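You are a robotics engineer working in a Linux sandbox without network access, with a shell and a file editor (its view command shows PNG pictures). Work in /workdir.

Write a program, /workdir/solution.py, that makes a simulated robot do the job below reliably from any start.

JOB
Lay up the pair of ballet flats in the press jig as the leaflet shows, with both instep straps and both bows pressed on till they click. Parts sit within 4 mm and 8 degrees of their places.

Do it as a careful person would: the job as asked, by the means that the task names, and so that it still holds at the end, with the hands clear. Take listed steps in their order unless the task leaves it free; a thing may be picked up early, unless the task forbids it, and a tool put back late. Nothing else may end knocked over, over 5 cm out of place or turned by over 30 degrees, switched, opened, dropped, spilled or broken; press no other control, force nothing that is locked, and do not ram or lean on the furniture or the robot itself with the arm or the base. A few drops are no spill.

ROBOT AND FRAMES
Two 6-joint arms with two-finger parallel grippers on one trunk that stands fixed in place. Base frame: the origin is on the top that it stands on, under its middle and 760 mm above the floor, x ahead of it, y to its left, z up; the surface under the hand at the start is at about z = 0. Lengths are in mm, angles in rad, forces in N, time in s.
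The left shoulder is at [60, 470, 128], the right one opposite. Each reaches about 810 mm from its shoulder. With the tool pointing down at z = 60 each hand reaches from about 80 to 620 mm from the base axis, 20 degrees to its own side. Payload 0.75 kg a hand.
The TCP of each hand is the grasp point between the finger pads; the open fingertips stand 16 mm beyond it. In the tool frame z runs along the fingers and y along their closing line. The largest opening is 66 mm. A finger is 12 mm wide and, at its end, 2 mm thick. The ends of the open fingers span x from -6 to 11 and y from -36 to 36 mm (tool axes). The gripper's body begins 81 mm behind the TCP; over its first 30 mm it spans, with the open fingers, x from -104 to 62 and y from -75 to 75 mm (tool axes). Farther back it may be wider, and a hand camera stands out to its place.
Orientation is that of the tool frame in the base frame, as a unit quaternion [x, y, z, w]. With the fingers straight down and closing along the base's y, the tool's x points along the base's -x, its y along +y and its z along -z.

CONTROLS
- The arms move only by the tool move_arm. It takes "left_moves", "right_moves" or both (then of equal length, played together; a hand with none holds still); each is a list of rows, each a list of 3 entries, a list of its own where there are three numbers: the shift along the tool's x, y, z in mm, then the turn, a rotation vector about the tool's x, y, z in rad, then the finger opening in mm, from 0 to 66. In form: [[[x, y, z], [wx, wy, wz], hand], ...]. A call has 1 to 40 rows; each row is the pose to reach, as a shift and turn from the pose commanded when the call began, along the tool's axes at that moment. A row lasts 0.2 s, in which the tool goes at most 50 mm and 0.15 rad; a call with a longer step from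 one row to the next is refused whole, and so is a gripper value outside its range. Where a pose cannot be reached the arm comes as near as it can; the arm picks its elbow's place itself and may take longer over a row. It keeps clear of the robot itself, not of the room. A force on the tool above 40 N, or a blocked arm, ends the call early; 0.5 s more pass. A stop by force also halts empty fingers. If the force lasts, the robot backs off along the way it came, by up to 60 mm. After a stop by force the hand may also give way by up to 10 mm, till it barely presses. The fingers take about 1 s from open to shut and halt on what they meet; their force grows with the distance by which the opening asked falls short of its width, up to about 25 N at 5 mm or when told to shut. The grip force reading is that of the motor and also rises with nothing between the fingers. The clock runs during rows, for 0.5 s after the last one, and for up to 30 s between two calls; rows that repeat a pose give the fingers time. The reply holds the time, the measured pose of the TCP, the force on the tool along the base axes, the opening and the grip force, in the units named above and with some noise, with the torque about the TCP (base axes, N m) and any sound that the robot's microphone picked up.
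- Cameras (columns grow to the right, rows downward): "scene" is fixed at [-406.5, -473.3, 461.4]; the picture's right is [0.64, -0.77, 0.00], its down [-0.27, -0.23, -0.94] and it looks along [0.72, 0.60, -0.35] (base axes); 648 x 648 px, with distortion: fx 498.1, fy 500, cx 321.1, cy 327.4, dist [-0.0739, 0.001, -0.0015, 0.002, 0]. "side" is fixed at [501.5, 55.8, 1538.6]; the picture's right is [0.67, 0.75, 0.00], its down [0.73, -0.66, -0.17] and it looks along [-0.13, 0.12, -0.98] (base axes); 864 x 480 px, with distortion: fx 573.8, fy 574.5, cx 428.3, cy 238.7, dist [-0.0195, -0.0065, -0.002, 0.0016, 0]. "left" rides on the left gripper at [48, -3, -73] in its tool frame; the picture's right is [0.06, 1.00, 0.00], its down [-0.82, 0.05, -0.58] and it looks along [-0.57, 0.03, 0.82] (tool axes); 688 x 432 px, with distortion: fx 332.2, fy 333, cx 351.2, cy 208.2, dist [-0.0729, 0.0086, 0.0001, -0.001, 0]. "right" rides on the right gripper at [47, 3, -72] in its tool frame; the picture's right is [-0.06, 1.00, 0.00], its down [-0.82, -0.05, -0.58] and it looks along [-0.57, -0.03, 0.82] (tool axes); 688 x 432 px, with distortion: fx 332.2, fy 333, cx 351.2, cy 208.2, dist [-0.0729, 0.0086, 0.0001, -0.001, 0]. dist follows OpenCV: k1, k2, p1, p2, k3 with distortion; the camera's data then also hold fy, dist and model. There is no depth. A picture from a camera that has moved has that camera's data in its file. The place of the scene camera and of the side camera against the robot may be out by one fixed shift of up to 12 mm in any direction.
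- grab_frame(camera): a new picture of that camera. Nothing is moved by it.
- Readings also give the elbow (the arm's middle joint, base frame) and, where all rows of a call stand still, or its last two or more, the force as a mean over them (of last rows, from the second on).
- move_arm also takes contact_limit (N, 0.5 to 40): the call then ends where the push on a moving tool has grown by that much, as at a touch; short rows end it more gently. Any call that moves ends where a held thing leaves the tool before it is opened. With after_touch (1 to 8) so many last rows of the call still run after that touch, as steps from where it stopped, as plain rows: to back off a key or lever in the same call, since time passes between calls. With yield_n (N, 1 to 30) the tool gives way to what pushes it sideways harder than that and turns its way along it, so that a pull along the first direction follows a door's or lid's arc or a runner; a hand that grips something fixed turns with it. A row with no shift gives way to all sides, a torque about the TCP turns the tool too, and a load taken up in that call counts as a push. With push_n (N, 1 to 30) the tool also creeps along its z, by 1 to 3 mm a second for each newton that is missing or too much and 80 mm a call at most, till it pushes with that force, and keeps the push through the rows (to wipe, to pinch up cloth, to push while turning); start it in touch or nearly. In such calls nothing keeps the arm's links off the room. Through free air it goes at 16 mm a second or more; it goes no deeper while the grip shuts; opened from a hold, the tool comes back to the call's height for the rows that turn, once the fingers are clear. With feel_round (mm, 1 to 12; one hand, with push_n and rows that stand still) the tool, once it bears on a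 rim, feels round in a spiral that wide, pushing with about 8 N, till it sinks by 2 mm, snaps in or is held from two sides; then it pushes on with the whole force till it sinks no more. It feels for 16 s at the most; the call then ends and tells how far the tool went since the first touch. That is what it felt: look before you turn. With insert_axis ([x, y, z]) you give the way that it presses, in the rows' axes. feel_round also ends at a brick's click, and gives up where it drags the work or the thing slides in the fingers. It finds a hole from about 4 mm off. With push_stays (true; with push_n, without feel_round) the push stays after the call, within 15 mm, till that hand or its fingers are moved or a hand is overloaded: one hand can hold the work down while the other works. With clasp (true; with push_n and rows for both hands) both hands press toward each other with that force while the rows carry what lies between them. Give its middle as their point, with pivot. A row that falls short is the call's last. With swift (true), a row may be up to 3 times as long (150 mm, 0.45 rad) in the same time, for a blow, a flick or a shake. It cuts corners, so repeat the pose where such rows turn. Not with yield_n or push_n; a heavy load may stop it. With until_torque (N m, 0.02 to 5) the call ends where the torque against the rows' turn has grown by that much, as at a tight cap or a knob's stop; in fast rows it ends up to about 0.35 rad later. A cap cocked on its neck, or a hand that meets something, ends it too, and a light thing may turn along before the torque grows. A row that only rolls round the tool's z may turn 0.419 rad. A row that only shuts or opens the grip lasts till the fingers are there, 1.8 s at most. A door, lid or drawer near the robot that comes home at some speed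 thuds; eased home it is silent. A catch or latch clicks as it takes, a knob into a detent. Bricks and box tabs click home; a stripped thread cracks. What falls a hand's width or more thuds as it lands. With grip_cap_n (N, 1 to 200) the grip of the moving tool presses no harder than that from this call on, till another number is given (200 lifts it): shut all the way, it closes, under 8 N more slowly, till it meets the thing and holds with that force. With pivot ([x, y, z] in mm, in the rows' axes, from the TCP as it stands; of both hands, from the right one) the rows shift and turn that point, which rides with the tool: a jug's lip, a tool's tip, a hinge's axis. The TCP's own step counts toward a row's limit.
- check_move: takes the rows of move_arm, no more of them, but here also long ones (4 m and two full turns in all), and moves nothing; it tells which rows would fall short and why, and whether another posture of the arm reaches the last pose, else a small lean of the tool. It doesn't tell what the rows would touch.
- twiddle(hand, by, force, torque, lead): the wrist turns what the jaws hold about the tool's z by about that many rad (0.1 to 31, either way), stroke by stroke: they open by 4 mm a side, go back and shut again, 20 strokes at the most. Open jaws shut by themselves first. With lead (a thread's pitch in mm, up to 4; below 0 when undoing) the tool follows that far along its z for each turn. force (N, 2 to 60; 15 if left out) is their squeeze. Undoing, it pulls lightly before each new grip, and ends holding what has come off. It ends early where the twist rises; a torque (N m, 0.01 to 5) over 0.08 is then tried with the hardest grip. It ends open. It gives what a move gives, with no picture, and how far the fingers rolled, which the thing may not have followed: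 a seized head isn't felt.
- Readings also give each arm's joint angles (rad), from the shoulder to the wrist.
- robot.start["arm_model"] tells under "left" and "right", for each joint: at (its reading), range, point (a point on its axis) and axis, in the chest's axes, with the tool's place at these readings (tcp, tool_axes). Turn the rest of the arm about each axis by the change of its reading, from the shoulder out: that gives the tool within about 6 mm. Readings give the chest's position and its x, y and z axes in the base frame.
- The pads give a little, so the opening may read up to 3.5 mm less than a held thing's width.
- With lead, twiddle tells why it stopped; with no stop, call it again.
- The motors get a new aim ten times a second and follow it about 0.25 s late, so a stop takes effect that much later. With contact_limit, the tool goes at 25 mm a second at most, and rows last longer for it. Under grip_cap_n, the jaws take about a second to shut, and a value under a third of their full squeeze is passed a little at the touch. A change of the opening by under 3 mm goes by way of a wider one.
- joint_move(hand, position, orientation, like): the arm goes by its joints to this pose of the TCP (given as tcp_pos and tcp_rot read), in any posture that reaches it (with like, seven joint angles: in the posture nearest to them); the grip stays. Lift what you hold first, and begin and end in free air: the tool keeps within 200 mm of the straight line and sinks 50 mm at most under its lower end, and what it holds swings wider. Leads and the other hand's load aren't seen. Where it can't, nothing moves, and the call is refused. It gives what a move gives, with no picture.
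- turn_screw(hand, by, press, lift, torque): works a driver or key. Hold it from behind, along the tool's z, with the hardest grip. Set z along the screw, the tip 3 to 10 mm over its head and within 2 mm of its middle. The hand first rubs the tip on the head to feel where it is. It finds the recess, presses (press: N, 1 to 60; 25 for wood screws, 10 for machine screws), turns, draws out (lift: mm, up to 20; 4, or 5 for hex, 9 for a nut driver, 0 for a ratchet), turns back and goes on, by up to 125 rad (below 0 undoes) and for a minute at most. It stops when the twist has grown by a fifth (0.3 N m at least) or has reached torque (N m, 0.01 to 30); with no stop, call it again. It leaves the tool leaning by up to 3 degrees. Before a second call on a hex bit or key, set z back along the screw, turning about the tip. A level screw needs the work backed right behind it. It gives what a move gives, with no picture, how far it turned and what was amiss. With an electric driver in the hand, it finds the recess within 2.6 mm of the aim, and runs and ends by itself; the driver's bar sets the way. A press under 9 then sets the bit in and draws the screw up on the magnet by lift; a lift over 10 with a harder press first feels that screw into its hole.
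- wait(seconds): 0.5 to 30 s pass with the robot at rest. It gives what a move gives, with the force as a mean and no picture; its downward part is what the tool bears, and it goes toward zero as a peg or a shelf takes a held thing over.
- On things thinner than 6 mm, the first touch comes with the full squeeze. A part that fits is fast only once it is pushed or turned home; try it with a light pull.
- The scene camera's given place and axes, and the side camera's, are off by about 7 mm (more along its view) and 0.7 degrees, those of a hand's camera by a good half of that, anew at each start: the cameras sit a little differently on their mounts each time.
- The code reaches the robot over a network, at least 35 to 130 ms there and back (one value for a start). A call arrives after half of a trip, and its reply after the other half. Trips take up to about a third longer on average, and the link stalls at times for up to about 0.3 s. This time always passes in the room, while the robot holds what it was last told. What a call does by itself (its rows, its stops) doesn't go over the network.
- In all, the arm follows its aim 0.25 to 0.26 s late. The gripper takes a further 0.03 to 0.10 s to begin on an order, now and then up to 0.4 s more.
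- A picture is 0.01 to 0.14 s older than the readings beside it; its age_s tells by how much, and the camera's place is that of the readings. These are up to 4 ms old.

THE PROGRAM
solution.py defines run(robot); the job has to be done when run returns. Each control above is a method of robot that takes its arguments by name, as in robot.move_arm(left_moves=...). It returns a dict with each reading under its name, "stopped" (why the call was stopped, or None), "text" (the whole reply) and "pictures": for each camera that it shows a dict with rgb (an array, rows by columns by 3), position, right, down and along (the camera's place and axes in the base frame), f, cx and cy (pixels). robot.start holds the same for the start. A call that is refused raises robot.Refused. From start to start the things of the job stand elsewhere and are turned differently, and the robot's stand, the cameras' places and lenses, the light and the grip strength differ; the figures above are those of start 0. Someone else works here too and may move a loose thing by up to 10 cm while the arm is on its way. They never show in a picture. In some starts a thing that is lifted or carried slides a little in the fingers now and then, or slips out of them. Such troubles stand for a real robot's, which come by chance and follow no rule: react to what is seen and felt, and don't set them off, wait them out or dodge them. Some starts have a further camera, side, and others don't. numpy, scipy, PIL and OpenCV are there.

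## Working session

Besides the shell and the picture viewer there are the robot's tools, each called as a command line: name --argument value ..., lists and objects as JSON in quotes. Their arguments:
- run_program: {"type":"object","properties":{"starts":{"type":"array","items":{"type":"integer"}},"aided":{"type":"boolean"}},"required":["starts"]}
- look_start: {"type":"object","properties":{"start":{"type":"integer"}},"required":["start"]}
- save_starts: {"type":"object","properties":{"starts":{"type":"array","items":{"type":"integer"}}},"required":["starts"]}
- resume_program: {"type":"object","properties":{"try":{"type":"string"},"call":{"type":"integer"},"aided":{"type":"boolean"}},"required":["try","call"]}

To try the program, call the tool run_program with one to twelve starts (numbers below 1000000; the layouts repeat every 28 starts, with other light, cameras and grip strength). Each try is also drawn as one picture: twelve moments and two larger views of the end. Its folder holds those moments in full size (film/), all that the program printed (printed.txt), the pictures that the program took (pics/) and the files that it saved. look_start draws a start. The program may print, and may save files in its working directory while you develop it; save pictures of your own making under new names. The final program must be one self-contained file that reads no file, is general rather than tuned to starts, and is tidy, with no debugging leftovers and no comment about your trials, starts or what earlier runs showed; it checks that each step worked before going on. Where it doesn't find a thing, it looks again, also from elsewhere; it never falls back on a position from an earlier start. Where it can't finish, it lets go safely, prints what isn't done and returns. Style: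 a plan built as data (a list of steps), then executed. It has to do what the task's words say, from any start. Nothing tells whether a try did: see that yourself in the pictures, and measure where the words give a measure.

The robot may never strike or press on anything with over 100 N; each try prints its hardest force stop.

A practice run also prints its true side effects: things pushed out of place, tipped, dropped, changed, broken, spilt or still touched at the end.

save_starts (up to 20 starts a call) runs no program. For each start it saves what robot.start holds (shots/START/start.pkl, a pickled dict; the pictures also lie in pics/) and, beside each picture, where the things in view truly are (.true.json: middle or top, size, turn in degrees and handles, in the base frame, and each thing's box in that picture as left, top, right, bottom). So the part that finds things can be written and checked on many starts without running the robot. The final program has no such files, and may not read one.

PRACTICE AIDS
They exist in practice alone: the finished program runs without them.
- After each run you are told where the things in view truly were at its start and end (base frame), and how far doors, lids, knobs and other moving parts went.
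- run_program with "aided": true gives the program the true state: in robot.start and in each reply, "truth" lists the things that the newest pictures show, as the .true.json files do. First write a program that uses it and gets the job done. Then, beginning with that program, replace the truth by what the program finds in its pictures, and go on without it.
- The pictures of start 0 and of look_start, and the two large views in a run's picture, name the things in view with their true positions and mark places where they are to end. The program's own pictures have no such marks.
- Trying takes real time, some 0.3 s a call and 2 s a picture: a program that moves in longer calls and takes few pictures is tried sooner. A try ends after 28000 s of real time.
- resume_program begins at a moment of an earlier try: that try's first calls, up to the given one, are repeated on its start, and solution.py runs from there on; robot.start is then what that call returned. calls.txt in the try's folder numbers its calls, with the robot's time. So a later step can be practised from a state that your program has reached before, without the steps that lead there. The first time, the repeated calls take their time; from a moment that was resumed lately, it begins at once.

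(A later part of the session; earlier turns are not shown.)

```bash
cd /workdir && cat t56.py rp.py t52.py t53.py; cat devwrap.py
```

```text
import glob,re,sys,numpy as np,collections
for pat in sys.argv[1:]:
    D=collections.defaultdict(list)
    for f in sorted(sum((glob.glob(f'runs/{p}_*/log.txt') for p in pat.split(',')),[])):
        for l in open(f):
            m=re.match(r'\s+sits (\w+) (True|False) (\d+) (\S+) (\S+) TRUE \[(.*?)\] (\S+) tilt (\d+)',l)
            if m:
                c=np.array(m[6].split(','),float); ok=int(m[8])<=1 and c[2]=={'heel':17,'sole':25,'shank':23,'cushion':23,'insole':27,'gel':28,'upper':50}.get(m[1],-1)
                if ok: D[m[1]].append((m[2]=='True',int(m[3]),float(m[4]),float(m[5])))
    print(pat)
    for k,v in D.items():
        v=np.array(v,float); print(f'  {k:8s} n{len(v):3d} false {int((1-v[:,0]).sum())} pics {v[:,1].mean():.1f} across {np.median(v[:,2]):.1f}/{np.percentile(v[:,2],90):.1f} high {np.median(v[:,3]):.1f}/{np.percentile(v[:,3],90):.1f}')
# offline replay of a dev run
import glob,pickle,sys,time,os,builtins
_src=''.join(open(f).read() for f in sorted(glob.glob('/workdir/src/*.py')))
_dev=open('/workdir/devwrap.py').read().split('_print = print')[0]
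open('/workdir/_all.py','w').write(_src+'\n'+_dev)
exec(compile(_src+'\n'+_dev,'/workdir/_all.py','exec'))
from sheet import sheet
DRAW=False;VERBOSE=False
def rundir(name): return sorted(glob.glob(f'/workdir/runs/{name}*'))[-1]
def decode(r):
    r=dict(r)
    if r.get('pictures'): r['pictures']={k:dict(v,rgb=np.ascontiguousarray(cv2.imdecode(v['rgb'],1)[...,::-1])) for k,v in r['pictures'].items()}
    return r
class Done(BaseException): pass
class Fake:
    class Refused(Exception): pass
    def __init__(s,C,n=0): s.start=C['start'];s.log=C['log'];s.i=n
    def __getattr__(s,name):
        if name.startswith('__'): raise AttributeError(name)
        def call(**kw):
            if s.i>=len(s.log): raise Done
            if s.log[s.i][0]!=name:
                if name=='grab_frame':
                    while s.log[s.i][0]!=name: s.i+=1
                else: return s.last
            nm,k,r=s.log[s.i];s.i+=1
            if isinstance(r,str): raise s.Refused(r)
            if name!='grab_frame': s.last=r
            return decode(r)
        return call
def state(name,step):
    d=rundir(name);C=pickle.load(open(d+'/calls.pkl','rb'));S=pickle.load(open(d+'/snaps.pkl','rb'))
    f=Fake(C);spy=Spy(f);w=Worker(spy);restore(w,S[step]);f.i=spy.n;return w,C
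def sights_of(w,C,calls=None):
    """all pictures of a run as sights: {picture number: (sight, call index, truth)}"""
    out={};n=0;last=C['start']
    for i,e in enumerate(C['log']):
        if e is None: continue
        nm,kw,r=e
        if isinstance(r,str): continue
        if nm=='grab_frame':
            n+=1
            if calls is None or n in calls:
                h=kw['camera'];S=Sight(w.world,h,inverse(h,pose(last[h+'_tcp_pos'],Rotation.from_quat(last[h+'_tcp_rot']).as_matrix())),Picture(decode(r)['pictures'][h],w.casts[h]),last[h+'_gripper_width'],w.dice);S.truth=r.get('truth');S.call=i+1;out[n]=S
        else: last=r
    return out
def zoom(S,things,box,k=4,wire=False,rot=True):
    x0,y0,x1,y1=box;W,H=S.picture.size
    im=np.clip(S.picture.rgb[...,::-1],0,255).astype(np.uint8)[::-1,::-1][y0:y1,x0:x1]
    im=cv2.resize(((im/255.)**.7*255).astype(np.uint8),None,fx=k,fy=k,interpolation=cv2.INTER_CUBIC)
    def px(p): return ((np.array([W-1,H-1])-S.picture.pixels(p)-[x0,y0])+.5)*k-.5
    for t in things:
        T=S.expected(t)
        m=Marks.in_sight(S.picture,t.meshes,T,S.others(t),most=600)
        for u in px(carry(T,m.points)): cv2.circle(im,(int(u[0]*8),int(u[1]*8)),9,(0,255,0),-1,cv2.LINE_AA,3)
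    return im
from rp import *
import rp
run=sys.argv[1]; step=eval(sys.argv[2]); upto=int(sys.argv[3])
w,C=state(run,step)
_tia=take_in_all
def take_in_all(sights,thing,doubt):
    a=tell(thing); _tia(sights,thing,doubt)
    if sys._getframe(1).f_code.co_name=='adopt' or sys._getframe(2).f_code.co_name=='adopt': print('  TIA',len(sights),a,'->',tell(thing))
_turn=turn_over
def turn_over(sight,thing):
    print('  TURN',tell(thing)); _turn(sight,thing)
_mo=Worker.make_out
def make_out(self,arm,thing,*e):
    a=tell(thing)
    try: _mo(self,arm,thing,*e)
    finally: print('  MO',self.robot.npic,a,'->',tell(thing))
    if self.robot.npic>=upto: raise Done
Worker.make_out=make_out
try: carry_out(w,PLAN[PLAN.index(Step('lay',*step)):])
except Done: pass
from rp import *
run=sys.argv[1]; step=eval(sys.argv[2]); upto=int(sys.argv[3])
w,C=state(run,step)
G=Worker.make_out.__globals__
_ti=Sight.take_in; ON=[False]
def take_in(self,thing,fit):
    E0=self.expected(thing); _ti(self,thing,fit)
    if ON[0] and thing.kind=='shank':
        print('    fit step',pose_step(inv(E0)@fit.pose).round(2),f'q{fit.quality:.2f} n{fit.count} s{fit.surprise:.0f}','taken',pose_step(inv(E0)@self.expected(thing)).round(2), tell(thing))
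Sight.take_in=take_in
_turn=G['turn_over']
def turn_over(sight,thing):
    print('  TURN',tell(thing)); ON[0]=True; _turn(sight,thing)
G['turn_over']=turn_over
_mo=Worker.make_out
def make_out(self,arm,thing,*e):
    _mo(self,arm,thing,*e)
    if self.robot.npic>=upto: raise Done
Worker.make_out=make_out
try: carry_out(w,PLAN[PLAN.index(Step('lay',*step)):])
except Done: pass


# ================= dev only
import pickle, time, os, sys, traceback
np.set_printoptions(precision=2, suppress=True, linewidth=220)
NAMES = {'low heel': 'heel', 'steel shank': 'shank', 'forefoot cushion': 'cushion', 'gel heel pad': 'gel', 'instep strap': 'strap', 'white bow': 'bow'}
class Spy:
    def __init__(s, robot):
        s.robot, s.start, s.Refused, s.log, s.n, s.truth, s.sight, s.npic = robot, robot.start, robot.Refused, [], 0, None, None, 0
        s.worker, s.step, s.dropped = None, None, {}
        s.dice = np.random.default_rng(int(abs(robot.start['left_tcp_pos'][0] * 1000 + robot.start['right_tcp_pos'][1] * 10)) + globals().get('SEED', 0))
    def __getattr__(s, name):
        if name.startswith('__'): raise AttributeError(name)
        def call(**kw):
            s.flush()
            s.n += 1
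            try: r = getattr(s.robot, name)(**kw)
            except s.Refused as e:
                s.log.append((name, kw, str(e))); print('   REFUSED', s.n, name, e); raise
            if r.get('truth'): s.truth = r['truth']
            if name == 'grab_frame' and 'heard' in r['text']: print('   !! heard in picture', s.n)
            c = dict(r)
            if name == 'grab_frame':
                s.npic += 1
                c['pictures'] = {k: dict(v, rgb=cv2.imencode('.jpg', v['rgb'][..., ::-1], [1, 97, cv2.IMWRITE_JPEG_SAMPLING_FACTOR, cv2.IMWRITE_JPEG_SAMPLING_FACTOR_444])[1]) for k, v in r['pictures'].items()}
            else:
                extra = [l for l in r['text'].split('\n') if not l.startswith(('left_', 'right_', 'chest', 'clock', 'left joints', 'right joints', 'truth', 'stops so far'))]
                if extra or r['stopped']: print('   !!', s.n, name, extra or r['stopped'])
            s.log.append((name, kw, c))
            return r
        return call
    def flush(s):
        if s.sight is not None:
            S, n, tag = s.sight; s.sight = None
            print(f'   pic{n} c{s.n} {tag} ' + ' '.join(f"{t.kind}{'*' if t is S.load else ''}:{f.quality:.2f}/{f.count}/{f.surprise:.0f}/{f.jump:.0f}" for t, f in S.fits.items()))
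            if DRAW: RECORDS.append(record(S, n, tag, s))
            if DRAW: cv2.imwrite(f'o{n:03d}.jpg', overlay_of(S, f'{n} {tag}'), [1, 90])
RECORDS = []
def record(S, n, tag, spy):
    items = []
    for t in S.things:
        if S.share_shown(t) > 0.02:
            f = S.fits.get(t); items.append(dict(kind=t.kind, side=t.side, topple=t.topple, T=S.expected(t), q=f.quality if f else 0, n=f.count if f else 0, held=bool(t.holder), sur=getattr(f, 'surprise', 99), covered=t.covered))
    return dict(n=n, call=spy.n, tag=tag, cast=S.cast, mount=S.world.mounts[S.hand], opening=S.opening, items=items, camera=S.camera)
def overlay_of(S, txt):
    im = np.ascontiguousarray(np.clip(S.picture.rgb[..., ::-1], 0, 255).astype(np.uint8))
    for t, f in S.fits.items():
        if f.count:
            for u in S.picture.pixels(carry(f.pose, f.marks.points))[::2]:
                cv2.circle(im, (int(u[0] * 8), int(u[1] * 8)), 5, (0, 255, 255) if t is S.load else (0, 255, 0), -1, cv2.LINE_AA, 3)
    im = cv2.rotate(im, cv2.ROTATE_180); cv2.putText(im, txt, (5, 20), 0, 0.6, (0, 255, 255), 2); return im
DRAW = True
VERBOSE = True
_look, _send, _open = Worker.look, Arm.send, Arm.set_opening
def look(self, arm, *a, **k):
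    S = _look(self, arm, *a, **k); S.load = arm.load; S.cast = self.casts[arm.hand]; S.opening = arm.width; self.robot.sight = (S, self.robot.npic, sys._getframe(1).f_code.co_name + '<' + sys._getframe(2).f_code.co_name); return S
def send(self, q):
    try: _send(self, q)
    finally:
        if VERBOSE and sys._getframe(1).f_code.co_name in ('lower', 'rise'):
            T = self.tool; want = self.world.tool(self.hand, q)
            print(f'     c{self.robot.n} {self.hand[0]} {sys._getframe(1).f_code.co_name:6s} tip', carry(T, FINGERTIP).round(1), 'off', (T[:3, 3] - want[:3, 3]).round(1), 'dq', ((self.q - q) * 1000).round().astype(int), f'F{self.push:.0f} w{self.width:.1f}')
def opening(self, w):
    T0 = self.tool; _open(self, w)
    if VERBOSE: print(f'     c{self.robot.n} open {w:.0f} -> {self.width:.1f} moved', (self.tool[:3, 3] - T0[:3, 3]).round(1), f'F{self.push:.0f}')
_lose = World.lose
def lose(self, thing, around): print('   LOST', thing.kind, np.round(around)); _lose(self, thing, around)
def tell(t): return f'{t.kind}{t.side:+d} top{t.topple} {carry(t.pose, (0, 0, t.size[2] / 2)).round(1)} yaw {np.degrees(heading(t.pose)):.0f} lean {np.degrees(lean(t.pose)):.0f} q{t.quality:.2f}'
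def truth_near(w, kind, p):
    c = [e for k, e in true_things(w.robot.truth) if k == kind]
    if not c or p is None: return ''
    e = min(c, key=lambda e: np.hypot(*(np.array(e['centre'][:2]) - p[:2])))
    return f"TRUE {e['centre']} {e['yaw'] + 90} tilt {e['tilt']}"
_search = Worker.search
def search(self, kind, side):
    n = self.robot.npic; had = list(self.known(kind)); t0 = time.process_time()
    try: return _search(self, kind, side)
    finally:
        self.robot.flush(); new = [t for t in self.known(kind) if t not in had]
        print('   SEARCH', kind, self.robot.npic - n, f'views cpu {time.process_time() - t0:.0f}:', *map(tell, new), truth_near(self, kind, new[0].pose[:3, 3] if new else self.world.lost.get(kind)))
_strays = strays
def strays(sights, kind, side, within):
    out = _strays(sights, kind, side, within)
    if out: print('     strays', len(sights), *[tell(t) + ';' for t in out[:4]])
    return out
_relay = Worker.relay
def relay(self, thing, target): print('   RELAY', tell(thing)); _relay(self, thing, target)
_pick = Worker.pick
def pick(self, thing, hold):
    print('     hold', hold.arm.hand, f'cost {hold.cost:.1f}', np.round(hold.grip, 1).tolist(), 'lean %.0f' % np.degrees(np.pi - lean(thing.pose @ hold.tool)))
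    w = self; d = w.robot.dice; hold.arm.doom = None
    if d.random() < (DROPS.get(thing.kind, 0) if isinstance(DROPS, dict) else DROPS) and getattr(w.robot, 'dropped', {}).get(w.robot.step, 0) < DROPS_A_STEP: hold.arm.doom = d.choice(DROP_AT)
    _pick(self, thing, hold)
World.lose, Worker.search, Worker.relay, Worker.pick = lose, search, relay, pick
DROPS, DROPS_A_STEP, DROP_AT = 0, 1, ['lift', 'lift', 'way', 'way', 'over']
def drop(arm, how):
    d = arm.robot.dice; arm.doom = None
    arm.robot.dropped = dict(getattr(arm.robot, 'dropped', {})); arm.robot.dropped[arm.robot.step] = arm.robot.dropped.get(arm.robot.step, 0) + 1
    T = arm.tool @ pose(FINGERTIP) @ pose(rotation=rot_y(d.normal() * (0.25 if arm.load.size[0] < 100 else 0.06))) @ pose(-FINGERTIP)
    q = arm.within_reach(T)
    if q is not None: _send(arm, q)
    print('   DROP', arm.load.kind, how, carry(arm.tool, FINGERTIP).round())
    _open(arm, arm.width + 6); _open(arm, 0)
    raise Mishap('dropped on purpose')
_rise, _travel, _line_up = Arm.rise, Arm.travel, Worker.line_up
def rise(self, by):
    _rise(self, by)
    if self.load and getattr(self, 'doom', None) == 'lift': drop(self, 'lift')
def travel(self, goal):
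    if self.load and getattr(self, 'doom', None) == 'way':
        T0, T1 = self.tool, self.world.tool(self.hand, goal); u = self.robot.dice.uniform(0.2, 1)
        T = self.world.tool(self.hand, self.q + u * (goal - self.q)); self.doom = None
        self.go_near(raised(T, max(0, 85 - T[2, 3]))); drop(self, 'way')
    _travel(self, goal)
def line_up(self, arm, aim, from_afar):
    _line_up(self, arm, aim, from_afar)
    if getattr(arm, 'doom', None) == 'over': drop(arm, 'over')
Arm.rise, Arm.travel, Worker.line_up = rise, travel, line_up
_appr = Arm.approach
def approach(self, T, *a, **k):
    _appr(self, T, *a, **k)
    if VERBOSE: print(f'     c{self.robot.n} approach off', (self.tool[:3, 3] - T[:3, 3]).round(1), 'yaw %.1f' % (1000 * wrap(heading(self.tool) - heading(T))), 'trim', (self.trims[self.backwards, JOINTS] * 1000).round().astype(int), f'F{self.push:.0f}')
_sits = Worker.sits
def sits(self, thing, aim, slack, arm=None):
    n = self.robot.npic; r = _sits(self, thing, aim, slack, arm); self.robot.flush()
    print('   sits', thing.kind, r, self.robot.npic - n, '%.1f %.1f' % misfit(thing, thing.pose, aim.turned_to(thing).target), truth_near(self, thing.kind, thing.pose[:3, 3])); return r
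Worker.sits = sits
Worker.look, Arm.send, Arm.set_opening, Arm.approach = look, send, opening, approach
def true_things(truth):
    out = []
    for t in truth or []:
        n = t['name']; k = NAMES.get(n) or n.split()[-1]
        out.append((k, t))
    return out
def show_truth(w, kind, side):
    t = w.laid.get((kind, side))
    if t is None or not w.robot.truth: return
    c = [e for k, e in true_things(w.robot.truth) if k == kind]
    if c:
        e = min(c, key=lambda e: np.hypot(*(np.array(e['centre'][:2]) - t.pose[:2, 3])))
        print('   TRUE', kind, e['centre'], 'yaw', e['yaw'], 'tilt', e.get('tilt'), e.get('foot_top_z'), 'est', t.pose[:3, 3].round(1), '%.1f %.1f' % (np.degrees(heading(t.pose)), np.degrees(lean(t.pose))))
def dump(w):
    spy = w.robot
    w.robot = None
    for a in w.arms.values(): a.robot = None
    b = {'worker': {k: v for k, v in w.__dict__.items() if k not in ('world', 'arms', 'laid')},
         'world': {k: v for k, v in w.world.__dict__.items() if k != 'things'}, 'things': [t.__dict__ for t in w.world.things],
         'laid': {k: w.world.things.index(t) for k, t in w.laid.items() if t in w.world.things},
         'arms': {h: {k: v for k, v in a.__dict__.items() if k not in ('world', 'load', 'hold')} for h, a in w.arms.items()}, 'n': spy.n, 'npic': spy.npic}
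    b = pickle.dumps(b)
    w.robot = spy
    for a in w.arms.values(): a.robot = spy
    return b
def restore(w, b):
    b = pickle.loads(b); spy = w.robot
    w.__dict__.update(b['worker']); w.world.__dict__.update(b['world']); w.world.things = []
    for d in b['things']:
        t = Thing(d['kind'], d['side'], d['pose']); t.__dict__.update(d); w.world.things.append(t)
    w.laid = {k: w.world.things[i] for k, i in b['laid'].items()}
    for h, a in w.arms.items(): a.__dict__.update(b['arms'][h]); a.robot = spy
    if not hasattr(w, 'v2'):
        for t in w.world.things:
            if t.kind == 'tray' and t.pose[1, 3] < 0 and abs(heading(t.pose)) < 1.5:
                _, sl = w.world.slot(t), np.zeros((6, len(w.world.covariance))); sl[:, w.world.slot(t)] = adjoint(flat(0, 0, 0, np.pi)); w.world.change_frame(t, t.pose @ flat(0, 0, 0, np.pi), sl, None)
    w.robot = spy; spy.n, spy.npic = b['n'], b['npic']
SNAPS = {}
T0 = time.time()
def wrap_step(name):
    inner = getattr(Worker, name)
    def outer(w, step, slack):
        spy = w.robot; spy.flush()
        key = (step.kind, step.side) if name == 'lay' else tuple(step)
        if key not in SNAPS and name != 'survey': SNAPS[key] = dump(w)
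        if spy.step != key: print(f"STEP {step.kind if name == 'lay' else name + ':' + step.kind} {step.side} call {spy.n} real {time.time() - T0:.0f} cpu {time.process_time():.0f}")
        spy.step = key
        out = inner(w, step, slack); spy.flush()
        if name == 'survey': print('STOCK', *[f'{t.kind}({t.pose[0,3]:.0f},{t.pose[1,3]:.0f})q{t.quality:.2f}' for t in w.world.things])
        if name == 'lay' and step not in out: show_truth(w, step.kind, step.side)
        if out and out != [step]: print('   THEN', '; '.join(map(told, out)))
        return out
    setattr(Worker, name, outer)
for name in ('survey', 'locate', 'lay', 'check', 'withdraw'): wrap_step(name)
def run(robot):
    global RESUME
    spy = Spy(robot)
    if isinstance(RESUME, dict): RESUME = RESUME[int(re.search(r'start(\d+)', os.getcwd())[1])]
    if RESUME: spy.start = pickle.load(open(f'/workdir/runs/{RESUME[0]}/calls.pkl', 'rb'))['start']
    w = Worker(spy); w.v2 = True; plan = PLAN if STEPS >= 18 else PLAN[:STEPS + 3]
    try:
        if RESUME:
            restore(w, pickle.load(open(f'/workdir/runs/{RESUME[0]}/snaps.pkl', 'rb'))[RESUME[1]])
            plan = plan[PLAN.index(Step(*(('lay',) + RESUME[1])[-3:])):]
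            spy.log = [None] * spy.n
            if len(RESUME) > 2:
                for a in w.arms.values(): a.read(robot.start); a.parked = False
                if RESUME[2]: w.world.lose(w.find(*RESUME[1]), np.array(RESUME[2], float))
                w.recover(); w.world.clicked = False
                plan = plan[:RESUME[3]] if len(RESUME) > 3 else plan
        if 'experiment' in globals():
            if not RESUME: carry_out(w, PLAN[:3])
            plan = experiment(w) or []
        left = carry_out(w, plan) + carry_out(w, [Step('withdraw')])
        if left: print('NOT DONE', '; '.join(map(told, left)))
        print(f'END call {spy.n} real {time.time() - T0:.0f} cpu {time.process_time():.0f}')
    except Exception:
        print(traceback.format_exc())
    finally:
        spy.flush()
        pickle.dump(SNAPS, open('snaps.pkl', 'wb')); pickle.dump(RECORDS, open('records.pkl', 'wb'))
        pickle.dump(dict(start=dict(spy.start, pictures={h: dict(spy.start['pictures'][h], rgb=None) for h in HANDS}), log=spy.log), open('calls.pkl', 'wb'))
_print = print
_out = open('log.txt', 'w', buffering=1)
def print(*a, **k):
    _print(*a, **k, file=_out)
    e = sys.exc_info()[1]
    if e is not None and not isinstance(e, Mishap) and sys._getframe(1).f_code.co_name == 'carry_out': _print(traceback.format_exc(), file=_out)
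```

```bash
cd /workdir && cat src/e_picture.py; diff old/src11/c_parts.py src/c_parts.py
```

```text
# ---------------------------------------------------------------- pictures and their edges

# The outline of the finger on the tool's +y side as its camera sees it, with the gripper shut, and what it hides.
FINGER_OUTLINE = np.array([(-25.9, 6.65, -50), (-2.04, -0.13, 15.23), (7.99, 0.17, 16.18), (16.46, 22.22, -29)])
FINGER_COVER = (np.vstack([(-29.6, 7.7, -60), FINGER_OUTLINE[1:], (-26, 60, -50)]),
                np.array([(24.7, 5, -45.3), (24.7, 120, -45.3), (-26, 120, -56), (-26, 6, -56)]))


def finger_points(points, opening):
    points = points + [0, opening / 2, 0]
    return points, points * [1, -1, 1]


def given_pose(data):
    axes = Rotation.from_matrix(np.array([data["right"], data["down"], data["along"]]).T)
    return pose(data["position"], axes.as_matrix())


class Picture:
    """A hand camera's picture, balanced so that the bench is a plain grey."""

    def __init__(self, data, cast=None):
        self.matrix = np.array([[data["f"], 0, data["cx"]], [0, data.get("fy", data["f"]), data["cy"]], [0, 0, 1]])
        self.dist = np.array(data.get("dist", np.zeros(5)), float)
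        self.focal = data["f"]
        self.size = np.array(data["rgb"].shape[1::-1])
        self.bench = self.bench_colour(data["rgb"])
        cast = self.bench if cast is None else cast
        self.rgb = np.asarray(data["rgb"], np.float32) * np.float32(cast.mean() / cast)
        self.clear = np.ones(self.rgb.shape[:2], np.uint8)

    @staticmethod
    def bench_colour(rgb):
        pixels = rgb[:rgb.shape[0] * 2 // 3:4, ::4].reshape(-1, 3).astype(float)
        plain = (np.abs(tint(pixels)) < 0.22).all(1) & (pixels.min(1) > 70) & (pixels.max(1) < 250)
        return np.median(pixels[plain], 0) if plain.sum() > 50 else np.full(3, 150.0)

    def hide_fingers(self, mount, opening):
        for corners in FINGER_COVER:
            border = np.linspace(corners, np.roll(corners, -1, 0), 12, axis=1).reshape(-1, 3)
            for points in finger_points(border, opening):
                cv2.fillPoly(self.clear, [self.pixels(carry(inv(mount), points)).round().astype(np.int32)], 0)
        self.clear = cv2.erode(self.clear, np.ones((7, 7)), borderValue=0)

    def pixels(self, points):
        """Where points, given in the camera's frame, show."""
        depth = np.maximum(points[..., 2], 1e-3)
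        x, y = np.clip(points[..., 0] / depth, -1.6, 1.6), np.clip(points[..., 1] / depth, -1.6, 1.6)
        k1, k2, p1, p2, k3 = self.dist.tolist()
        (fx, _, cx), (_, fy, cy), _ = self.matrix.tolist()
        r2 = x * x + y * y
        radial = 1 + r2 * (k1 + r2 * (k2 + r2 * k3)) + 2 * (p1 * y + p2 * x)
        return np.stack([(x * radial + p2 * r2) * fx + cx, (y * radial + p1 * r2) * fy + cy], -1)

    def rays(self, pixels):
        xy = cv2.undistortPoints(np.asarray(pixels, float).reshape(-1, 1, 2), self.matrix, self.dist)[:, 0]
        return np.c_[xy, np.ones(len(xy))]

    def sample(self, layer, points, method=cv2.INTER_NEAREST):
        """The values of a layer of the picture at these points; 0 outside of it."""
        shape = points.shape[:-1]
        if not points.size:
            return np.zeros(shape + layer.shape[2:], layer.dtype)
        uv = self.pixels(points).astype(np.float32).reshape(shape[0], -1, 2)
        return cv2.remap(layer, uv, None, method).reshape(shape + layer.shape[2:])

    def shows(self, points):
        return self.sample(self.clear, points) > 0

    def colours(self, points):
        return self.sample(self.rgb, points, cv2.INTER_LINEAR)

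    def layer(self, material):
        """From 0 to 1: how much each pixel looks like the material."""
        number, rgb = MATERIAL_NUMBER[material], cv2.blur(self.rgb, (2, 2))
        levels = np.linspace(-1.5, 1.5, 301)
        table = np.float32(likeness(np.stack(np.meshgrid(levels, levels), -1), number, 0.45))
        alike = cv2.remap(table, (tint(rgb) + 1.5) * 100, None, cv2.INTER_NEAREST)
        brightness, slack = MATERIALS[material][3:]
        off = (np.log((rgb[..., 0] + rgb[..., 1] + rgb[..., 2] + 24) / float(self.bench.sum() + 24)) - brightness) / slack
        return np.minimum(1.6 * alike * np.exp(-0.125 * (off * off) ** 2), 1) * self.clear

    def oddness(self):
        """From 0 to 1: how much each pixel stands out from what lies round it."""
        rgb = np.uint8(np.clip(cv2.blur(self.rgb, (2, 2)) + 8, 0, 255))
        return np.minimum(np.abs(np.log(np.float32(rgb) / cv2.medianBlur(rgb, 61))).max(2) / 0.22, 1)


def tint(rgb):
    """Red and blue against green, as logarithms: nearly the same in light and shade."""
    return np.log((rgb[..., ::2] + 8) / (rgb[..., 1:2] + 8))


def likeness(tints, materials, slack=1.0):
    """From 0 to 1: how well tints fit the materials with these numbers."""
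    centre, spread = MATERIAL_TABLE[materials, :2], slack * MATERIAL_TABLE[materials, 2:3]
    hue = unit(centre)
    off = tints - centre
    along = (off * hue).sum(-1, keepdims=True)
    looser = spread + 0.3 * slack * np.linalg.norm(centre, axis=-1, keepdims=True)
    return np.exp(-0.5 * ((((off - along * hue) / spread) ** 2).sum(-1) + ((along / looser) ** 2)[..., 0]))


def cast_rays(pieces, rays):
    """The depth and the material that each ray meets first among meshes, each given with its points in view."""
    depth, material = np.full(len(rays), np.inf), np.full(len(rays), MATERIAL_NUMBER["bench"])
    for mesh, points in pieces:
        xy = points[:, :2] / np.maximum(points[:, 2:], 1e-3)
        near = np.flatnonzero(((rays[:, :2] >= xy.min(0)) & (rays[:, :2] <= xy.max(0))).all(1))
        if not len(near):
            continue
        a, b, c = points[mesh.faces].transpose(1, 0, 2)
        sides = np.stack([np.cross(a, b), np.cross(b, c), np.cross(c, a)])
        volume = (sides[0] * c).sum(1)
        shares = np.float32(rays[near]) @ np.float32(sides * np.sign(volume)[:, None]).transpose(0, 2, 1)
        ray, face = np.nonzero(shares.min(0) > 0)
        reach = np.abs(volume[face]) / shares[:, ray, face].sum(0)
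        order = np.argsort(-reach)
        order = order[reach[order] < depth[near[ray[order]]]]
        depth[near[ray[order]]] = reach[order]
        material[near[ray[order]]] = np.where(volume[face[order]] < 0, MATERIAL_NUMBER[mesh.material], MATERIAL_NUMBER[mesh.back])
    return depth, material


def pieces_of(meshes, T):
    return [(mesh, carry(T, mesh.points)) for mesh in meshes]


class Marks:
    """Points on a thing's outlines, in its own frame, with the materials inside and outside of each."""

    def __init__(self, points, tangents, inner, outer):
        self.points, self.tangents, self.inner, self.outer = points, tangents, inner, outer

    @classmethod
    def in_sight(cls, picture, meshes, T, others, most=260):
        """The marks of meshes at the pose T in the camera's frame that neither they nor the other pieces hide."""
        own, rows = pieces_of(meshes, T), []
        for mesh, points in (piece for piece in own if piece[0].marks):
            a, b, c = points[mesh.faces].transpose(1, 0, 2)
            facing = ((np.cross(a, b) * c).sum(1) < 0)[mesh.edge_faces]
            outline = (facing[:, 0] != facing[:, 1]) | (mesh.edge_faces[:, 0] == mesh.edge_faces[:, 1])
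            edges = outline & (points[mesh.edges][..., 2] > 10).all(1)
            rows.append(points[np.c_[mesh.edges, mesh.edge_third][edges]])
        start, end, third = np.vstack(rows).transpose(1, 0, 2)
        lengths = np.linalg.norm(end / end[:, 2:] - start / start[:, 2:], axis=1) * picture.focal
        total = np.r_[0, np.cumsum(np.minimum(lengths, 600))]
        stations = np.arange(1.0, total[-1], np.clip(total[-1] / most, 2.5, 8))
        k = np.searchsorted(total, stations, side="right") - 1
        points = start[k] + ((stations - total[k]) / np.diff(total)[k])[:, None] * (end - start)[k]
        shown = picture.shows(points)
        points, k = points[shown], k[shown]
        tangents = unit(end - start)[k]
        tangents *= np.where((np.cross(points, tangents) * third[k]).sum(1) > 0, -1, 1)[:, None]
        rays, normals = rays_and_normals(points, tangents)
        depth, material = cast_rays(own + others, np.vstack([rays + normals * k / picture.focal for k in (-0.05, -1.5, 1.5)]))
        depth, material = depth.reshape(3, -1), material.reshape(3, -1)
        keep = (depth[0] > points[:, 2] - 2.0) & (material[1] != material[2])
        keep &= np.isin(material[1], [MATERIAL_NUMBER[mesh.material] for mesh in meshes])
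        keep &= (material[2] != MATERIAL_NUMBER["lining"]) | (material[1] != MATERIAL_NUMBER["pink"])
        return cls(carry(inv(T), points[keep]), tangents[keep] @ T[:3, :3], material[1, keep], material[2, keep])

    @classmethod
    def of_fingers(cls, opening):
        shares = (np.linspace(0.1, 0.97, 30), np.linspace(0.15, 0.85, 8), np.linspace(0.03, 0.75, 24))
        sides = np.diff(FINGER_OUTLINE, axis=0)
        points = np.vstack([corner + share[:, None] * side for corner, side, share in zip(FINGER_OUTLINE, sides, shares)])
        tangents = np.repeat(unit(sides), [len(share) for share in shares], axis=0)
        count = 2 * len(points)
        return cls(np.vstack(finger_points(points, opening)), np.vstack([-tangents, tangents * [1, -1, 1]]),
                   np.full(count, MATERIAL_NUMBER["finger"]), np.full(count, MATERIAL_NUMBER["bench"]))

    def slopes(self, picture, T):
        """By how many pixels each mark moves outwards for a step of the thing in its own frame."""
        points = carry(T, self.points)
        _, normals = rays_and_normals(points, self.tangents @ T[:3, :3].T)
        pull = np.c_[normals[:, :2], -(normals * points).sum(1) / points[:, 2]] * picture.focal / points[:, 2:] @ T[:3, :3]
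        return np.c_[pull, np.cross(self.points, pull)]

    def strengths(self, picture, T, reach):
        """How much each pixel across the marks looks like their edge, and where exactly such an edge would lie."""
        rays, normals = rays_and_normals(carry(T, self.points), self.tangents @ T[:3, :3].T)
        along = np.c_[-normals[:, 1], normals[:, 0], normals[:, 2]] / picture.focal
        line = rays[:, None] + normals[:, None] * np.arange(-reach - 3, reach + 4)[None, :, None] / picture.focal
        profile = sum(picture.colours(line + along[:, None] * k) for k in (-1.2, 0, 1.2)) / 3
        slope = (profile[:, 2:] - profile[:, :-2]) / 2
        size, tints = np.linalg.norm(slope, axis=2), tint(profile)
        own, distinct = likeness(tints, self.inner[:, None]), 1 - likeness(MATERIAL_TABLE[self.outer, :2], self.inner)[:, None]
        fit = (0.15 + own[:, 1:-5]) * (0.5 + likeness(tints[:, 5:-1], self.outer[:, None])) / 1.72
        fit *= 1 - 0.85 * distinct ** 2 * own[:, 6:]
        brighter = (MATERIAL_TABLE[self.outer, 3] - MATERIAL_TABLE[self.inner, 3])[:, None]
        fit *= np.where((np.abs(brighter) > 0.33) & (slope[:, 2:-2].sum(2) * brighter < 0), 0.15 + 0.7 * distinct ** 4, 1.0)
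        low, middle, high = size[:, 1:-3], size[:, 2:-2], size[:, 3:-1]
        fit *= (middle >= low) & (middle > high) & (middle > 2.5) & picture.shows(line[:, 3:-3])
        offsets = np.arange(-reach, reach + 1) + 0.5 * (low - high) / np.minimum(low - 2 * middle + high, -1e-6)
        return np.minimum(fit * middle / (middle + 12) / 0.35, 1.5), offsets

    def edges(self, picture, T, reach):
        """For each mark how many pixels outwards its likeliest edge lies, and a weight from 0 to 1."""
        strength, offsets = self.strengths(picture, T, reach)
        best = (strength * np.exp(-0.5 * (np.arange(-reach, reach + 1) / (0.8 * reach)) ** 2)).argmax(1)
        index = np.arange(len(best))
        weight = np.minimum(strength[index, best], 1)
        return np.where(weight > 0, offsets[index, best], 0), weight


def rays_and_normals(points, tangents):
    return points / points[:, 2:], np.c_[unit(np.cross(points, tangents)[:, :2]), np.zeros(len(points))]


def settle_on_edges(slopes, offsets, weights, prior, before, softness):
    """The step that lays marks on their edges, given the step already taken from a prior; and the marks' weights."""
    step = np.zeros(6)
    for _ in range(4):
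        robust = weights / (1 + ((offsets - slopes @ step) / softness) ** 2) ** 2
        step = np.linalg.solve(slopes.T @ (slopes * robust[:, None]) + prior, slopes.T @ (robust * offsets) - prior @ before)
        softness = max(0.8 * softness, 1.0)
    return step, robust


def fit_mount(views, mount):
    """Where the camera truly sits in the tool's frame, from pictures of the fingers at several openings."""
    prior, found = np.diag(np.repeat([5.0, 0.012], 3) ** -2.0), []
    for shift in itertools.product((-9, -4.5, 0, 4.5, 9), repeat=3):
        T = inv(mount) @ pose(shift)
        for reach, trust in ((24, 20), (12, 4), (6, 0.2), (3, 0.2), (3, 0.2)):
            parts = [(marks.slopes(picture, T), *marks.edges(picture, T, reach)) for picture, marks in views]
            slopes, offsets, weights = (np.concatenate(part) for part in zip(*parts))
            step, robust = settle_on_edges(slopes, offsets, weights, trust * prior, pose_step(mount @ T), reach)
            T = T @ step_pose(step)
        found.append((robust.mean(), inv(T)))
    return max(found, key=lambda entry: entry[0])[1]


class Fit:
    """A thing's pose in a picture, found by its edges near an expected pose that has the given covariance."""

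    def __init__(self, picture, meshes, expected, covariance, others, dice):
        self.pose, self.quality, self.weakest, self.count = expected, 0.0, 0.0, 0
        prior = np.linalg.inv(covariance)
        marks = Marks.in_sight(picture, meshes, expected, others)
        if len(marks.points) < 12:
            return
        slopes = marks.slopes(picture, expected)
        doubt = np.sqrt(np.percentile(((slopes @ covariance) * slopes).sum(1), 90))
        if doubt > 1.0:
            self.pose = expected @ step_pose(self.search(picture, marks, slopes, covariance, doubt, dice))
        for reach, anew in ((4, doubt > 1.0), (3, doubt > 4.0), (2, False)):
            if anew:
                marks = Marks.in_sight(picture, meshes, self.pose, others)
                if len(marks.points) < 12:
                    return
            slopes, (offsets, weights) = marks.slopes(picture, self.pose), marks.edges(picture, self.pose, reach)
            step, robust = settle_on_edges(slopes, offsets, weights, prior, pose_step(inv(expected) @ self.pose), 0.6 * reach)
            self.pose = self.pose @ step_pose(step)
        left = offsets - slopes @ step
        self.marks, self.count = marks, len(left)
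        slack = np.hypot(0.85, 0.18 * picture.focal / carry(self.pose, marks.points)[:, 2])
        shown = np.minimum(weights / 0.4, 1) * np.exp(-0.5 * (left / slack) ** 2)
        facing = (unit(slopes[:, :2]) @ circle(1, steps=12).T) ** 6
        self.quality = shown.mean()
        self.weakest = ((shown @ facing + 0.5 * self.quality) / (facing.sum(0) + 0.5)).min()
        self.information = slopes.T @ (slopes * robust[:, None])
        self.pull = slopes.T @ (robust * left)

    def search(self, picture, marks, slopes, covariance, doubt, dice):
        """The best of many steps, drawn ever closer round the best ones so far."""
        reach = int(min(3 * doubt + 3, 60))
        strength = np.float32(marks.strengths(picture, self.pose, reach)[0])
        every = max(len(slopes) // 120, 1)
        strength, scaled = strength[::every], slopes[::every] @ np.linalg.cholesky(covariance)
        rows, best, blur = np.arange(len(scaled)), np.zeros((1, 6)), max(doubt / 3, 1.0)
        for turn in range(4 + int(np.log2(blur) * 2)):
            layer = gaussian_filter1d(maximum_filter1d(strength, 2 * int(blur / 2) + 1, axis=1), blur, axis=1, mode="constant")
            layer /= np.percentile(layer.max(1), 75) + 1e-6
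            shape = np.linalg.inv(np.eye(6) + (turn > 0) * scaled.T @ scaled / len(scaled) / blur ** 2 / 2)
            tries = best[dice.integers(len(best), size=900)] + dice.normal(size=(900, 6)) @ np.linalg.cholesky(shape).T
            tries[:len(best)], tries[-1] = best, 0
            place = np.clip(np.rint(tries @ scaled.T).astype(int) + reach, 0, 2 * reach)
            score = layer[rows, place].mean(1) - 0.004 * (tries ** 2).sum(1)
            best, blur = tries[np.argsort(-score)[:max(40 >> turn, 6)]], max(0.65 * blur, 0.8)
        return np.linalg.cholesky(covariance) @ best[0]
45a46,55
> def heel_meshes():
>     return [slab(d_shape(49.9, 46.0, 3.3), 0, 7.4, "heel", 0.3)] + [
>         slab(circle(2.6, x, steps=6), 7.4, 13.8, "heel", marks=False) for x in (-9, 9)]
> 
> 
> def shank_meshes():
>     return [slab(rounded(54.0, 11.4, 0.5, steps=2), 0, 1.2, "steel"),
>             slab(rounded(44, 4, 0.5, steps=2), 1.2, 3.0, "steel", marks=False)]
> 
> 
108c118
<     "heel": lambda: [slab(d_shape(49.9, 46.0, 3.3), 0, 7.4, "heel", 0.3)],
---
>     "heel": heel_meshes,
110c120
<     "shank": lambda: [slab(rounded(54.0, 11.4, 0.5, steps=2), 0, 1.2, "steel")],
---
>     "shank": shank_meshes,
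123c133,134
< FACES = {"sole": (*ON_SIDE, UPSIDE_DOWN), "insole": (UPSIDE_DOWN,), "upper": (*ON_SIDE, UPSIDE_DOWN),
---
> FACES = {"heel": (*ON_SIDE, *ON_END, UPSIDE_DOWN), "sole": (*ON_SIDE, UPSIDE_DOWN), "shank": (UPSIDE_DOWN,),
>          "cushion": (*ON_SIDE, *ON_END), "insole": (UPSIDE_DOWN,), "gel": (*ON_SIDE, *ON_END), "upper": (*ON_SIDE, UPSIDE_DOWN),
126,127c137,141
< SOUGHT.update(strap=(ON_END[0], UPSIDE_DOWN), bow=(ON_END[0],), heel=((48, 0), (-48, 0), (0, 48), (0, -48)))
< SOUGHT.update(dict.fromkeys(("shank", "cushion", "gel"), ((50, 0), (0, 50))))
---
> SOUGHT.update(heel=((45, 0), (-45, 0), (0, 45), (0, -45), ON_SIDE[0], *ON_END), shank=((35, 0), (0, 35)),
>               strap=((42, 0), (0, 45), ON_END[0], UPSIDE_DOWN), bow=((35, 0), ON_END[0]))
> SOUGHT.update(dict.fromkeys(("cushion", "gel"), ((45, 0), (0, 45), ON_SIDE[0], ON_END[0])))
> # Half the length and breadth, and the height, of the patch on which a part has pins or a rib; its underside is plain.
> RELIEF = {"heel": (15, 6, 7.4), "shank": (23, 2.5, 1.2)}
```

```bash
cd /workdir && for r in 036 037 038 027 028 029 030; do echo "== $r"; grep -h "sits heel" runs/${r}_*/log.txt | awk '{print $3,$4,$5,$6,$8,$9,$10,$11,$13}' | tr '\n' ';'; echo; done; grep -n "sits heel False" runs/03[678]_*/log.txt | cut -c1-140
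```

```text
== 036
True 2 0.3 0.8 [249.0, 252.0, 17.0] 0.0 0;True 2 0.6 0.8 [249.0, 148.0, 17.0] 0.0 0;True 4 0.3 1.9 [249.0, 152.0, 17.0] 1.0 0;True 2 0.6 0.7 [248.0, 48.0, 17.0] 0.0 0;True 2 0.5 0.6 [249.0, 52.0, 17.0] 0.0 0;True 2 0.9 0.5 [249.0, -52.0, 17.0] 0.0 0;False 5 1.9 3.6 [248.0, 252.0, 17.0] 0.0 0;False 5 1.7 3.0 [248.0, 252.0, 17.0] 0.0 0;True 2 0.3 1.0 [249.0, 252.0, 17.0] 0.0 0;True 2 0.5 0.6 [249.0, 148.0, 17.0] 1.0 0;True 2 0.4 0.4 [248.0, 52.0, 17.0] 0.0 0;True 2 0.5 0.7 [248.0, 52.0, 17.0] 0.0 0;False 5 1.5 5.7 [248.0, -52.0, 17.0] 0.0 0;False 5 1.3 5.2 [248.0, -52.0, 17.0] 0.0 0;True 2 0.8 1.2 [249.0, -53.0, 17.0] 0.0 0;True 4 1.0 2.0 [248.0, 252.0, 17.0] 0.0 0;True 2 0.4 0.9 [249.0, 148.0, 17.0] 0.0 0;
== 037
True 3 1.0 1.8 [248.0, 252.0, 17.0] 1.0 0;True 2 0.9 0.9 [248.0, 148.0, 17.0] 0.0 0;True 2 1.0 1.1 [248.0, 252.0, 17.0] 1.0 0;True 2 0.9 1.0 [249.0, 148.0, 17.0] -1.0 0;True 3 1.7 1.8 [248.0, 52.0, 17.0] 0.0 0;True 2 1.4 0.2 [248.0, -52.0, 17.0] 1.0 0;True 2 1.0 1.0 [249.0, 51.0, 17.0] 0.0 0;True 2 0.7 1.1 [248.0, -52.0, 17.0] 0.0 0;True 2 0.9 1.1 [248.0, 152.0, 17.0] 1.0 0;True 2 1.0 0.6 [249.0, 48.0, 17.0] 1.0 0;
== 038
True 2 0.8 0.6 [198.0, 52.0, 17.0] 0.0 0;True 2 1.6 1.8 [198.0, -52.0, 17.0] 1.0 0;False 5 1.8 2.7 [248.0, 52.0, 17.0] 0.0 0;False 5 1.1 2.5 [248.0, 52.0, 17.0] 0.0 0;False 5 1.1 2.7 [248.0, 52.0, 17.0] 0.0 0;True 5 1.5 2.3 [248.0, 52.0, 17.0] 0.0 0;True 2 0.5 1.1 [249.0, -52.0, 17.0] 0.0 0;True 2 0.9 1.0 [249.0, 102.0, 17.0] 0.0 0;True 2 1.1 0.8 [248.0, -2.0, 17.0] 1.0 0;False 5 2.5 5.3 [248.0, 152.0, 17.0] -1.0 0;False 5 2.2 5.0 [248.0, 152.0, 17.0] -1.0 0;False 5 2.3 4.7 [248.0, 152.0, 17.0] -1.0 0;True 2 1.4 2.0 [248.0, 152.0, 17.0] -1.0 0;False 5 1.0 3.9 [249.0, 48.0, 18.0] 0.0 3;True 3 1.3 1.8 [249.0, 48.0, 18.0] 0.0 3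;True 2 0.5 1.3 [248.0, 102.0, 17.0] 0.0 0;True 2 1.0 0.6 [248.0, -2.0, 17.0] 0.0 0;True 2 0.6 0.5 [249.0, 152.0, 17.0] 1.0 0;True 2 1.9 1.6 [248.0, 48.0, 17.0] 0.0 0;True 2 1.2 1.2 [248.0, 52.0, 17.0] 0.0 0;True 3 1.6 2.2 [248.0, -52.0, 17.0] 0.0 0;False 5 2.2 4.2 [249.0, 152.0, 17.0] 0.0 0;True 2 0.8 1.8 [249.0, 152.0, 17.0] 0.0 0;False 5 1.2 2.1 [249.0, 48.0, 17.0] 0.0 0;True 2 2.0 2.1 [249.0, 48.0, 17.0] 0.0 0;False 5 2.5 5.2 [248.0, 48.0, 17.0] 0.0 0;False 5 3.6 7.5 [248.0, 48.0, 17.0] 0.0 0;True 2 0.4 0.8 [249.0, 48.0, 17.0] 0.0 0;True 2 1.2 1.7 [248.0, 52.0, 17.0] 0.0 0;True 2 1.5 2.8 [248.0, 52.0, 17.0] 0.0 0;True 2 0.6 0.8 [249.0, -52.0, 17.0] 0.0 0;False 5 0.9 3.1 [249.0, 151.0, 18.0] 0.0 2;False 5 0.9 3.1 [249.0, 151.0, 18.0] 0.0 2;True 2 0.8 0.4 [248.0, 152.0, 17.0] 0.0 0;False 5 1.0 2.3 [248.0, 48.0, 17.0] 0.0 0;True 2 0.8 1.9 [248.0, 48.0, 17.0] 0.0 0;True 2 0.8 1.1 [248.0, 152.0, 17.0] 0.0 0;True 2 0.5 1.3 [248.0, 48.0, 17.0] 0.0 0;
== 027
True 2 0.7 0.8 [248.0, 52.0, 17.0] 0.0 0;True 2 1.3 1.6 [249.0, -52.0, 18.0] 0.0 3;True 2 0.5 0.9 [248.0, 252.0, 17.0] 1.0 0;True 2 1.0 1.0 [248.0, 148.0, 17.0] 0.0 0;True 2 0.6 0.7 [249.0, 252.0, 17.0] 1.0 0;True 2 0.7 0.4 [249.0, 148.0, 17.0] 0.0 0;True 2 0.3 0.5 [248.0, 52.0, 17.0] 0.0 0;True 2 0.7 0.9 [249.0, -53.0, 17.0] 0.0 0;True 2 1.0 1.0 [249.0, 52.0, 17.0] 0.0 0;True 2 1.4 1.0 [248.0, -52.0, 17.0] 0.0 0;False 5 3.2 6.8 [248.0, 152.0, 17.0] 1.0 0;False 5 2.2 4.6 [248.0, 152.0, 17.0] 1.0 0;True 2 0.8 1.4 [248.0, 152.0, 17.0] 1.0 0;True 2 0.5 1.4 [249.0, 48.0, 17.0] 0.0 0;True 2 0.9 0.5 [248.0, 102.0, 17.0] 0.0 0;True 2 0.5 0.6 [248.0, 152.0, 17.0] 0.0 0;True 2 0.4 1.4 [248.0, 48.0, 17.0] 0.0 0;True 2 0.8 0.9 [248.0, 52.0, 17.0] 0.0 0;True 2 1.1 0.7 [248.0, -52.0, 17.0] 0.0 0;True 2 1.0 1.7 [248.0, 152.0, 17.0] 1.0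 0;True 2 0.7 0.4 [249.0, 47.0, 17.0] 0.0 0;
== 028
True 2 0.7 0.8 [198.0, 51.0, 17.0] 0.0 0;True 2 0.9 1.5 [198.0, -52.0, 17.0] 0.0 0;True 2 0.9 1.5 [248.0, 52.0, 17.0] 1.0 0;True 2 0.6 1.1 [248.0, -52.0, 17.0] 0.0 0;True 2 0.6 0.9 [249.0, 102.0, 17.0] 0.0 0;True 2 1.0 1.1 [248.0, -2.0, 17.0] 0.0 0;True 5 1.2 1.4 [248.0, 152.0, 17.0] 0.0 0;True 2 0.8 1.2 [248.0, 48.0, 17.0] 0.0 0;True 2 0.9 2.1 [249.0, 152.0, 17.0] 0.0 0;True 2 0.9 1.3 [248.0, 48.0, 17.0] 0.0 0;True 3 0.8 2.0 [248.0, 152.0, 17.0] 1.0 0;True 2 1.0 0.7 [248.0, 48.0, 17.0] 1.0 0;True 2 0.4 1.0 [249.0, 152.0, 17.0] 0.0 0;True 2 0.8 1.4 [248.0, 48.0, 18.0] 0.0 3;True 2 0.6 0.7 [248.0, 152.0, 17.0] 1.0 0;True 2 0.9 0.7 [248.0, 48.0, 17.0] 0.0 0;True 2 0.6 1.2 [249.0, 102.0, 17.0] 0.0 0;True 2 0.8 0.6 [248.0, -2.0, 17.0] 0.0 0;True 2 0.5 0.9 [249.0, 52.0, 17.0] 0.0 0;True 2 0.8 0.7 [249.0, -52.0, 17.0] 1.0 0;True 2 1.1 1.8 [249.0, 152.0, 18.0] 0.0 3;False 5 1.8 3.2 [248.0, 48.0, 17.0] 0.0 0;True 3 1.0 2.2 [248.0, 48.0, 17.0] 0.0 0;
== 029
True 2 0.9 1.4 [249.0, 152.0, 17.0] 1.0 0;True 2 0.7 0.8 [249.0, 48.0, 17.0] 0.0 0;True 2 1.3 1.1 [249.0, 152.0, 17.0] 0.0 0;True 2 1.1 1.8 [248.0, 48.0, 17.0] 0.0 0;True 2 0.7 0.8 [249.0, 52.0, 17.0] 0.0 0;True 3 0.8 1.7 [249.0, -53.0, 17.0] 0.0 0;True 2 1.1 1.7 [248.0, 102.0, 17.0] 0.0 0;True 2 0.9 1.0 [249.0, -2.0, 17.0] 0.0 0;True 2 0.9 1.2 [248.0, 51.0, 17.0] 0.0 0;True 2 0.7 1.0 [249.0, -52.0, 17.0] 1.0 0;True 2 1.0 0.9 [249.0, 52.0, 17.0] 0.0 0;True 2 0.5 1.3 [248.0, -52.0, 17.0] 0.0 0;True 2 1.3 1.9 [248.0, 52.0, 18.0] 0.0 3;True 2 0.9 0.7 [248.0, -52.0, 17.0] 0.0 0;True 2 0.3 0.6 [249.0, 252.0, 17.0] 0.0 0;True 2 0.7 0.6 [249.0, 148.0, 17.0] 0.0 0;
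== 030
True 2 0.5 1.3 [248.0, 152.0, 17.0] 0.0 0;False 5 0.5 5.2 [249.0, 48.0, 17.0] 180.0 180;False 5 0.6 6.3 [249.0, 48.0, 17.0] 180.0 180;False 5 0.5 5.8 [249.0, 48.0, 17.0] 180.0 180;False 5 0.4 7.3 [249.0, 48.0, 17.0] 180.0 180;False 5 0.8 6.2 [248.0, 48.0, 17.0] 180.0 180;False 5 0.5 5.6 [248.0, 48.0, 17.0] 180.0 180;False 5 0.6 6.5 [249.0, 47.0, 17.0] 180.0 180;False 5 0.8 6.1 [249.0, 47.0, 17.0] 180.0 180;False 5 0.5 6.0 [249.0, 48.0, 17.0] 180.0 180;False 5 0.5 5.9 [249.0, 48.0, 17.0] 180.0 180;False 5 0.8 5.9 [248.0, 48.0, 17.0] 180.0 180;False 5 0.7 6.0 [248.0, 48.0, 17.0] 180.0 180;True 2 2.2 3.4 [248.0, 47.0, 17.0] 180.0 180;False 5 0.3 2.9 [248.0, 52.0, 17.0] 0.0 0;False 5 0.5 3.9 [248.0, 52.0, 17.0] 0.0 0;True 2 0.9 0.9 [249.0, 52.0, 17.0] 0.0 0;True 2 0.9 1.4 [248.0, -52.0, 17.0] 0.0 0;True 2 1.0 0.6 [248.0, 102.0, 17.0] 0.0 0;True 2 0.8 1.2 [249.0, -2.0, 17.0] 0.0 0;True 2 0.3 0.6 [249.0, 152.0, 17.0] 0.0 0;True 2 0.8 0.5 [248.0, 48.0, 17.0] 0.0 0;True 2 0.5 1.2 [248.0, 52.0, 17.0] 1.0 0;True 2 1.1 2.0 [249.0, -52.0, 18.0] 0.0 3;True 2 0.7 0.9 [248.0, 251.0, 17.0] 0.0 0;True 2 0.7 1.2 [249.0, 148.0, 17.0] 0.0 0;True 2 1.1 0.7 [249.0, 51.0, 17.0] 0.0 0;True 2 1.0 0.6 [249.0, -52.0, 17.0] 0.0 0;True 2 0.5 1.3 [249.0, 252.0, 18.0] 0.0 2;True 2 0.8 1.4 [248.0, 148.0, 17.0] 0.0 0;True 2 1.4 1.5 [248.0, 52.0, 17.0] 1.0 0;True 2 0.6 0.7 [248.0, -52.0, 17.0] 0.0 0;False 5 2.5 4.8 [248.0, 52.0, 17.0] 1.0 0;False 5 2.0 4.2 [248.0, 52.0, 17.0] 1.0 0;True 4 0.9 1.9 [248.0, 52.0, 17.0] 1.0 0;True 2 1.0 0.7 [248.0, -52.0, 17.0] 0.0 0;
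runs/036_start87/log.txt:102:   sits heel False 5 1.9 3.6 TRUE [248.0, 252.0, 17.0] 0.0 tilt 0
runs/036_start87/log.txt:110:   sits heel False 5 1.7 3.0 TRUE [248.0, 252.0, 17.0] 0.0 tilt 0
runs/036_start88/log.txt:210:   sits heel False 5 1.5 5.7 TRUE [248.0, -52.0, 17.0] 0.0 tilt 0
runs/036_start88/log.txt:218:   sits heel False 5 1.3 5.2 TRUE [248.0, -52.0, 17.0] 0.0 tilt 0
runs/038_start101/log.txt:36:   sits heel False 5 1.8 2.7 TRUE [248.0, 52.0, 17.0] 0.0 tilt 0
runs/038_start101/log.txt:44:   sits heel False 5 1.1 2.5 TRUE [248.0, 52.0, 17.0] 0.0 tilt 0
runs/038_start101/log.txt:69:   sits heel False 5 1.1 2.7 TRUE [248.0, 52.0, 17.0] 0.0 tilt 0
runs/038_start93/log.txt:51:   sits heel False 5 2.5 5.3 TRUE [248.0, 152.0, 17.0] -1.0 tilt 0
runs/038_start93/log.txt:59:   sits heel False 5 2.2 5.0 TRUE [248.0, 152.0, 17.0] -1.0 tilt 0
runs/038_start93/log.txt:78:   sits heel False 5 2.3 4.7 TRUE [248.0, 152.0, 17.0] -1.0 tilt 0
runs/038_start93/log.txt:125:   sits heel False 5 1.0 3.9 TRUE [249.0, 48.0, 18.0] 0.0 tilt 3
runs/038_start97/log.txt:35:   sits heel False 5 2.2 4.2 TRUE [249.0, 152.0, 17.0] 0.0 tilt 0
runs/038_start97/log.txt:67:   sits heel False 5 1.2 2.1 TRUE [249.0, 48.0, 17.0] 0.0 tilt 0
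runs/038_start97/log.txt:555:   sits heel False 5 2.5 5.2 TRUE [248.0, 48.0, 17.0] 0.0 tilt 0
runs/038_start97/log.txt:563:   sits heel False 5 3.6 7.5 TRUE [248.0, 48.0, 17.0] 0.0 tilt 0
runs/038_start99/log.txt:35:   sits heel False 5 0.9 3.1 TRUE [249.0, 151.0, 18.0] 0.0 tilt 2
runs/038_start99/log.txt:43:   sits heel False 5 0.9 3.1 TRUE [249.0, 151.0, 18.0] 0.0 tilt 2
runs/038_start99/log.txt:94:   sits heel False 5 1.0 2.3 TRUE [248.0, 48.0, 17.0] 0.0 tilt 0
```

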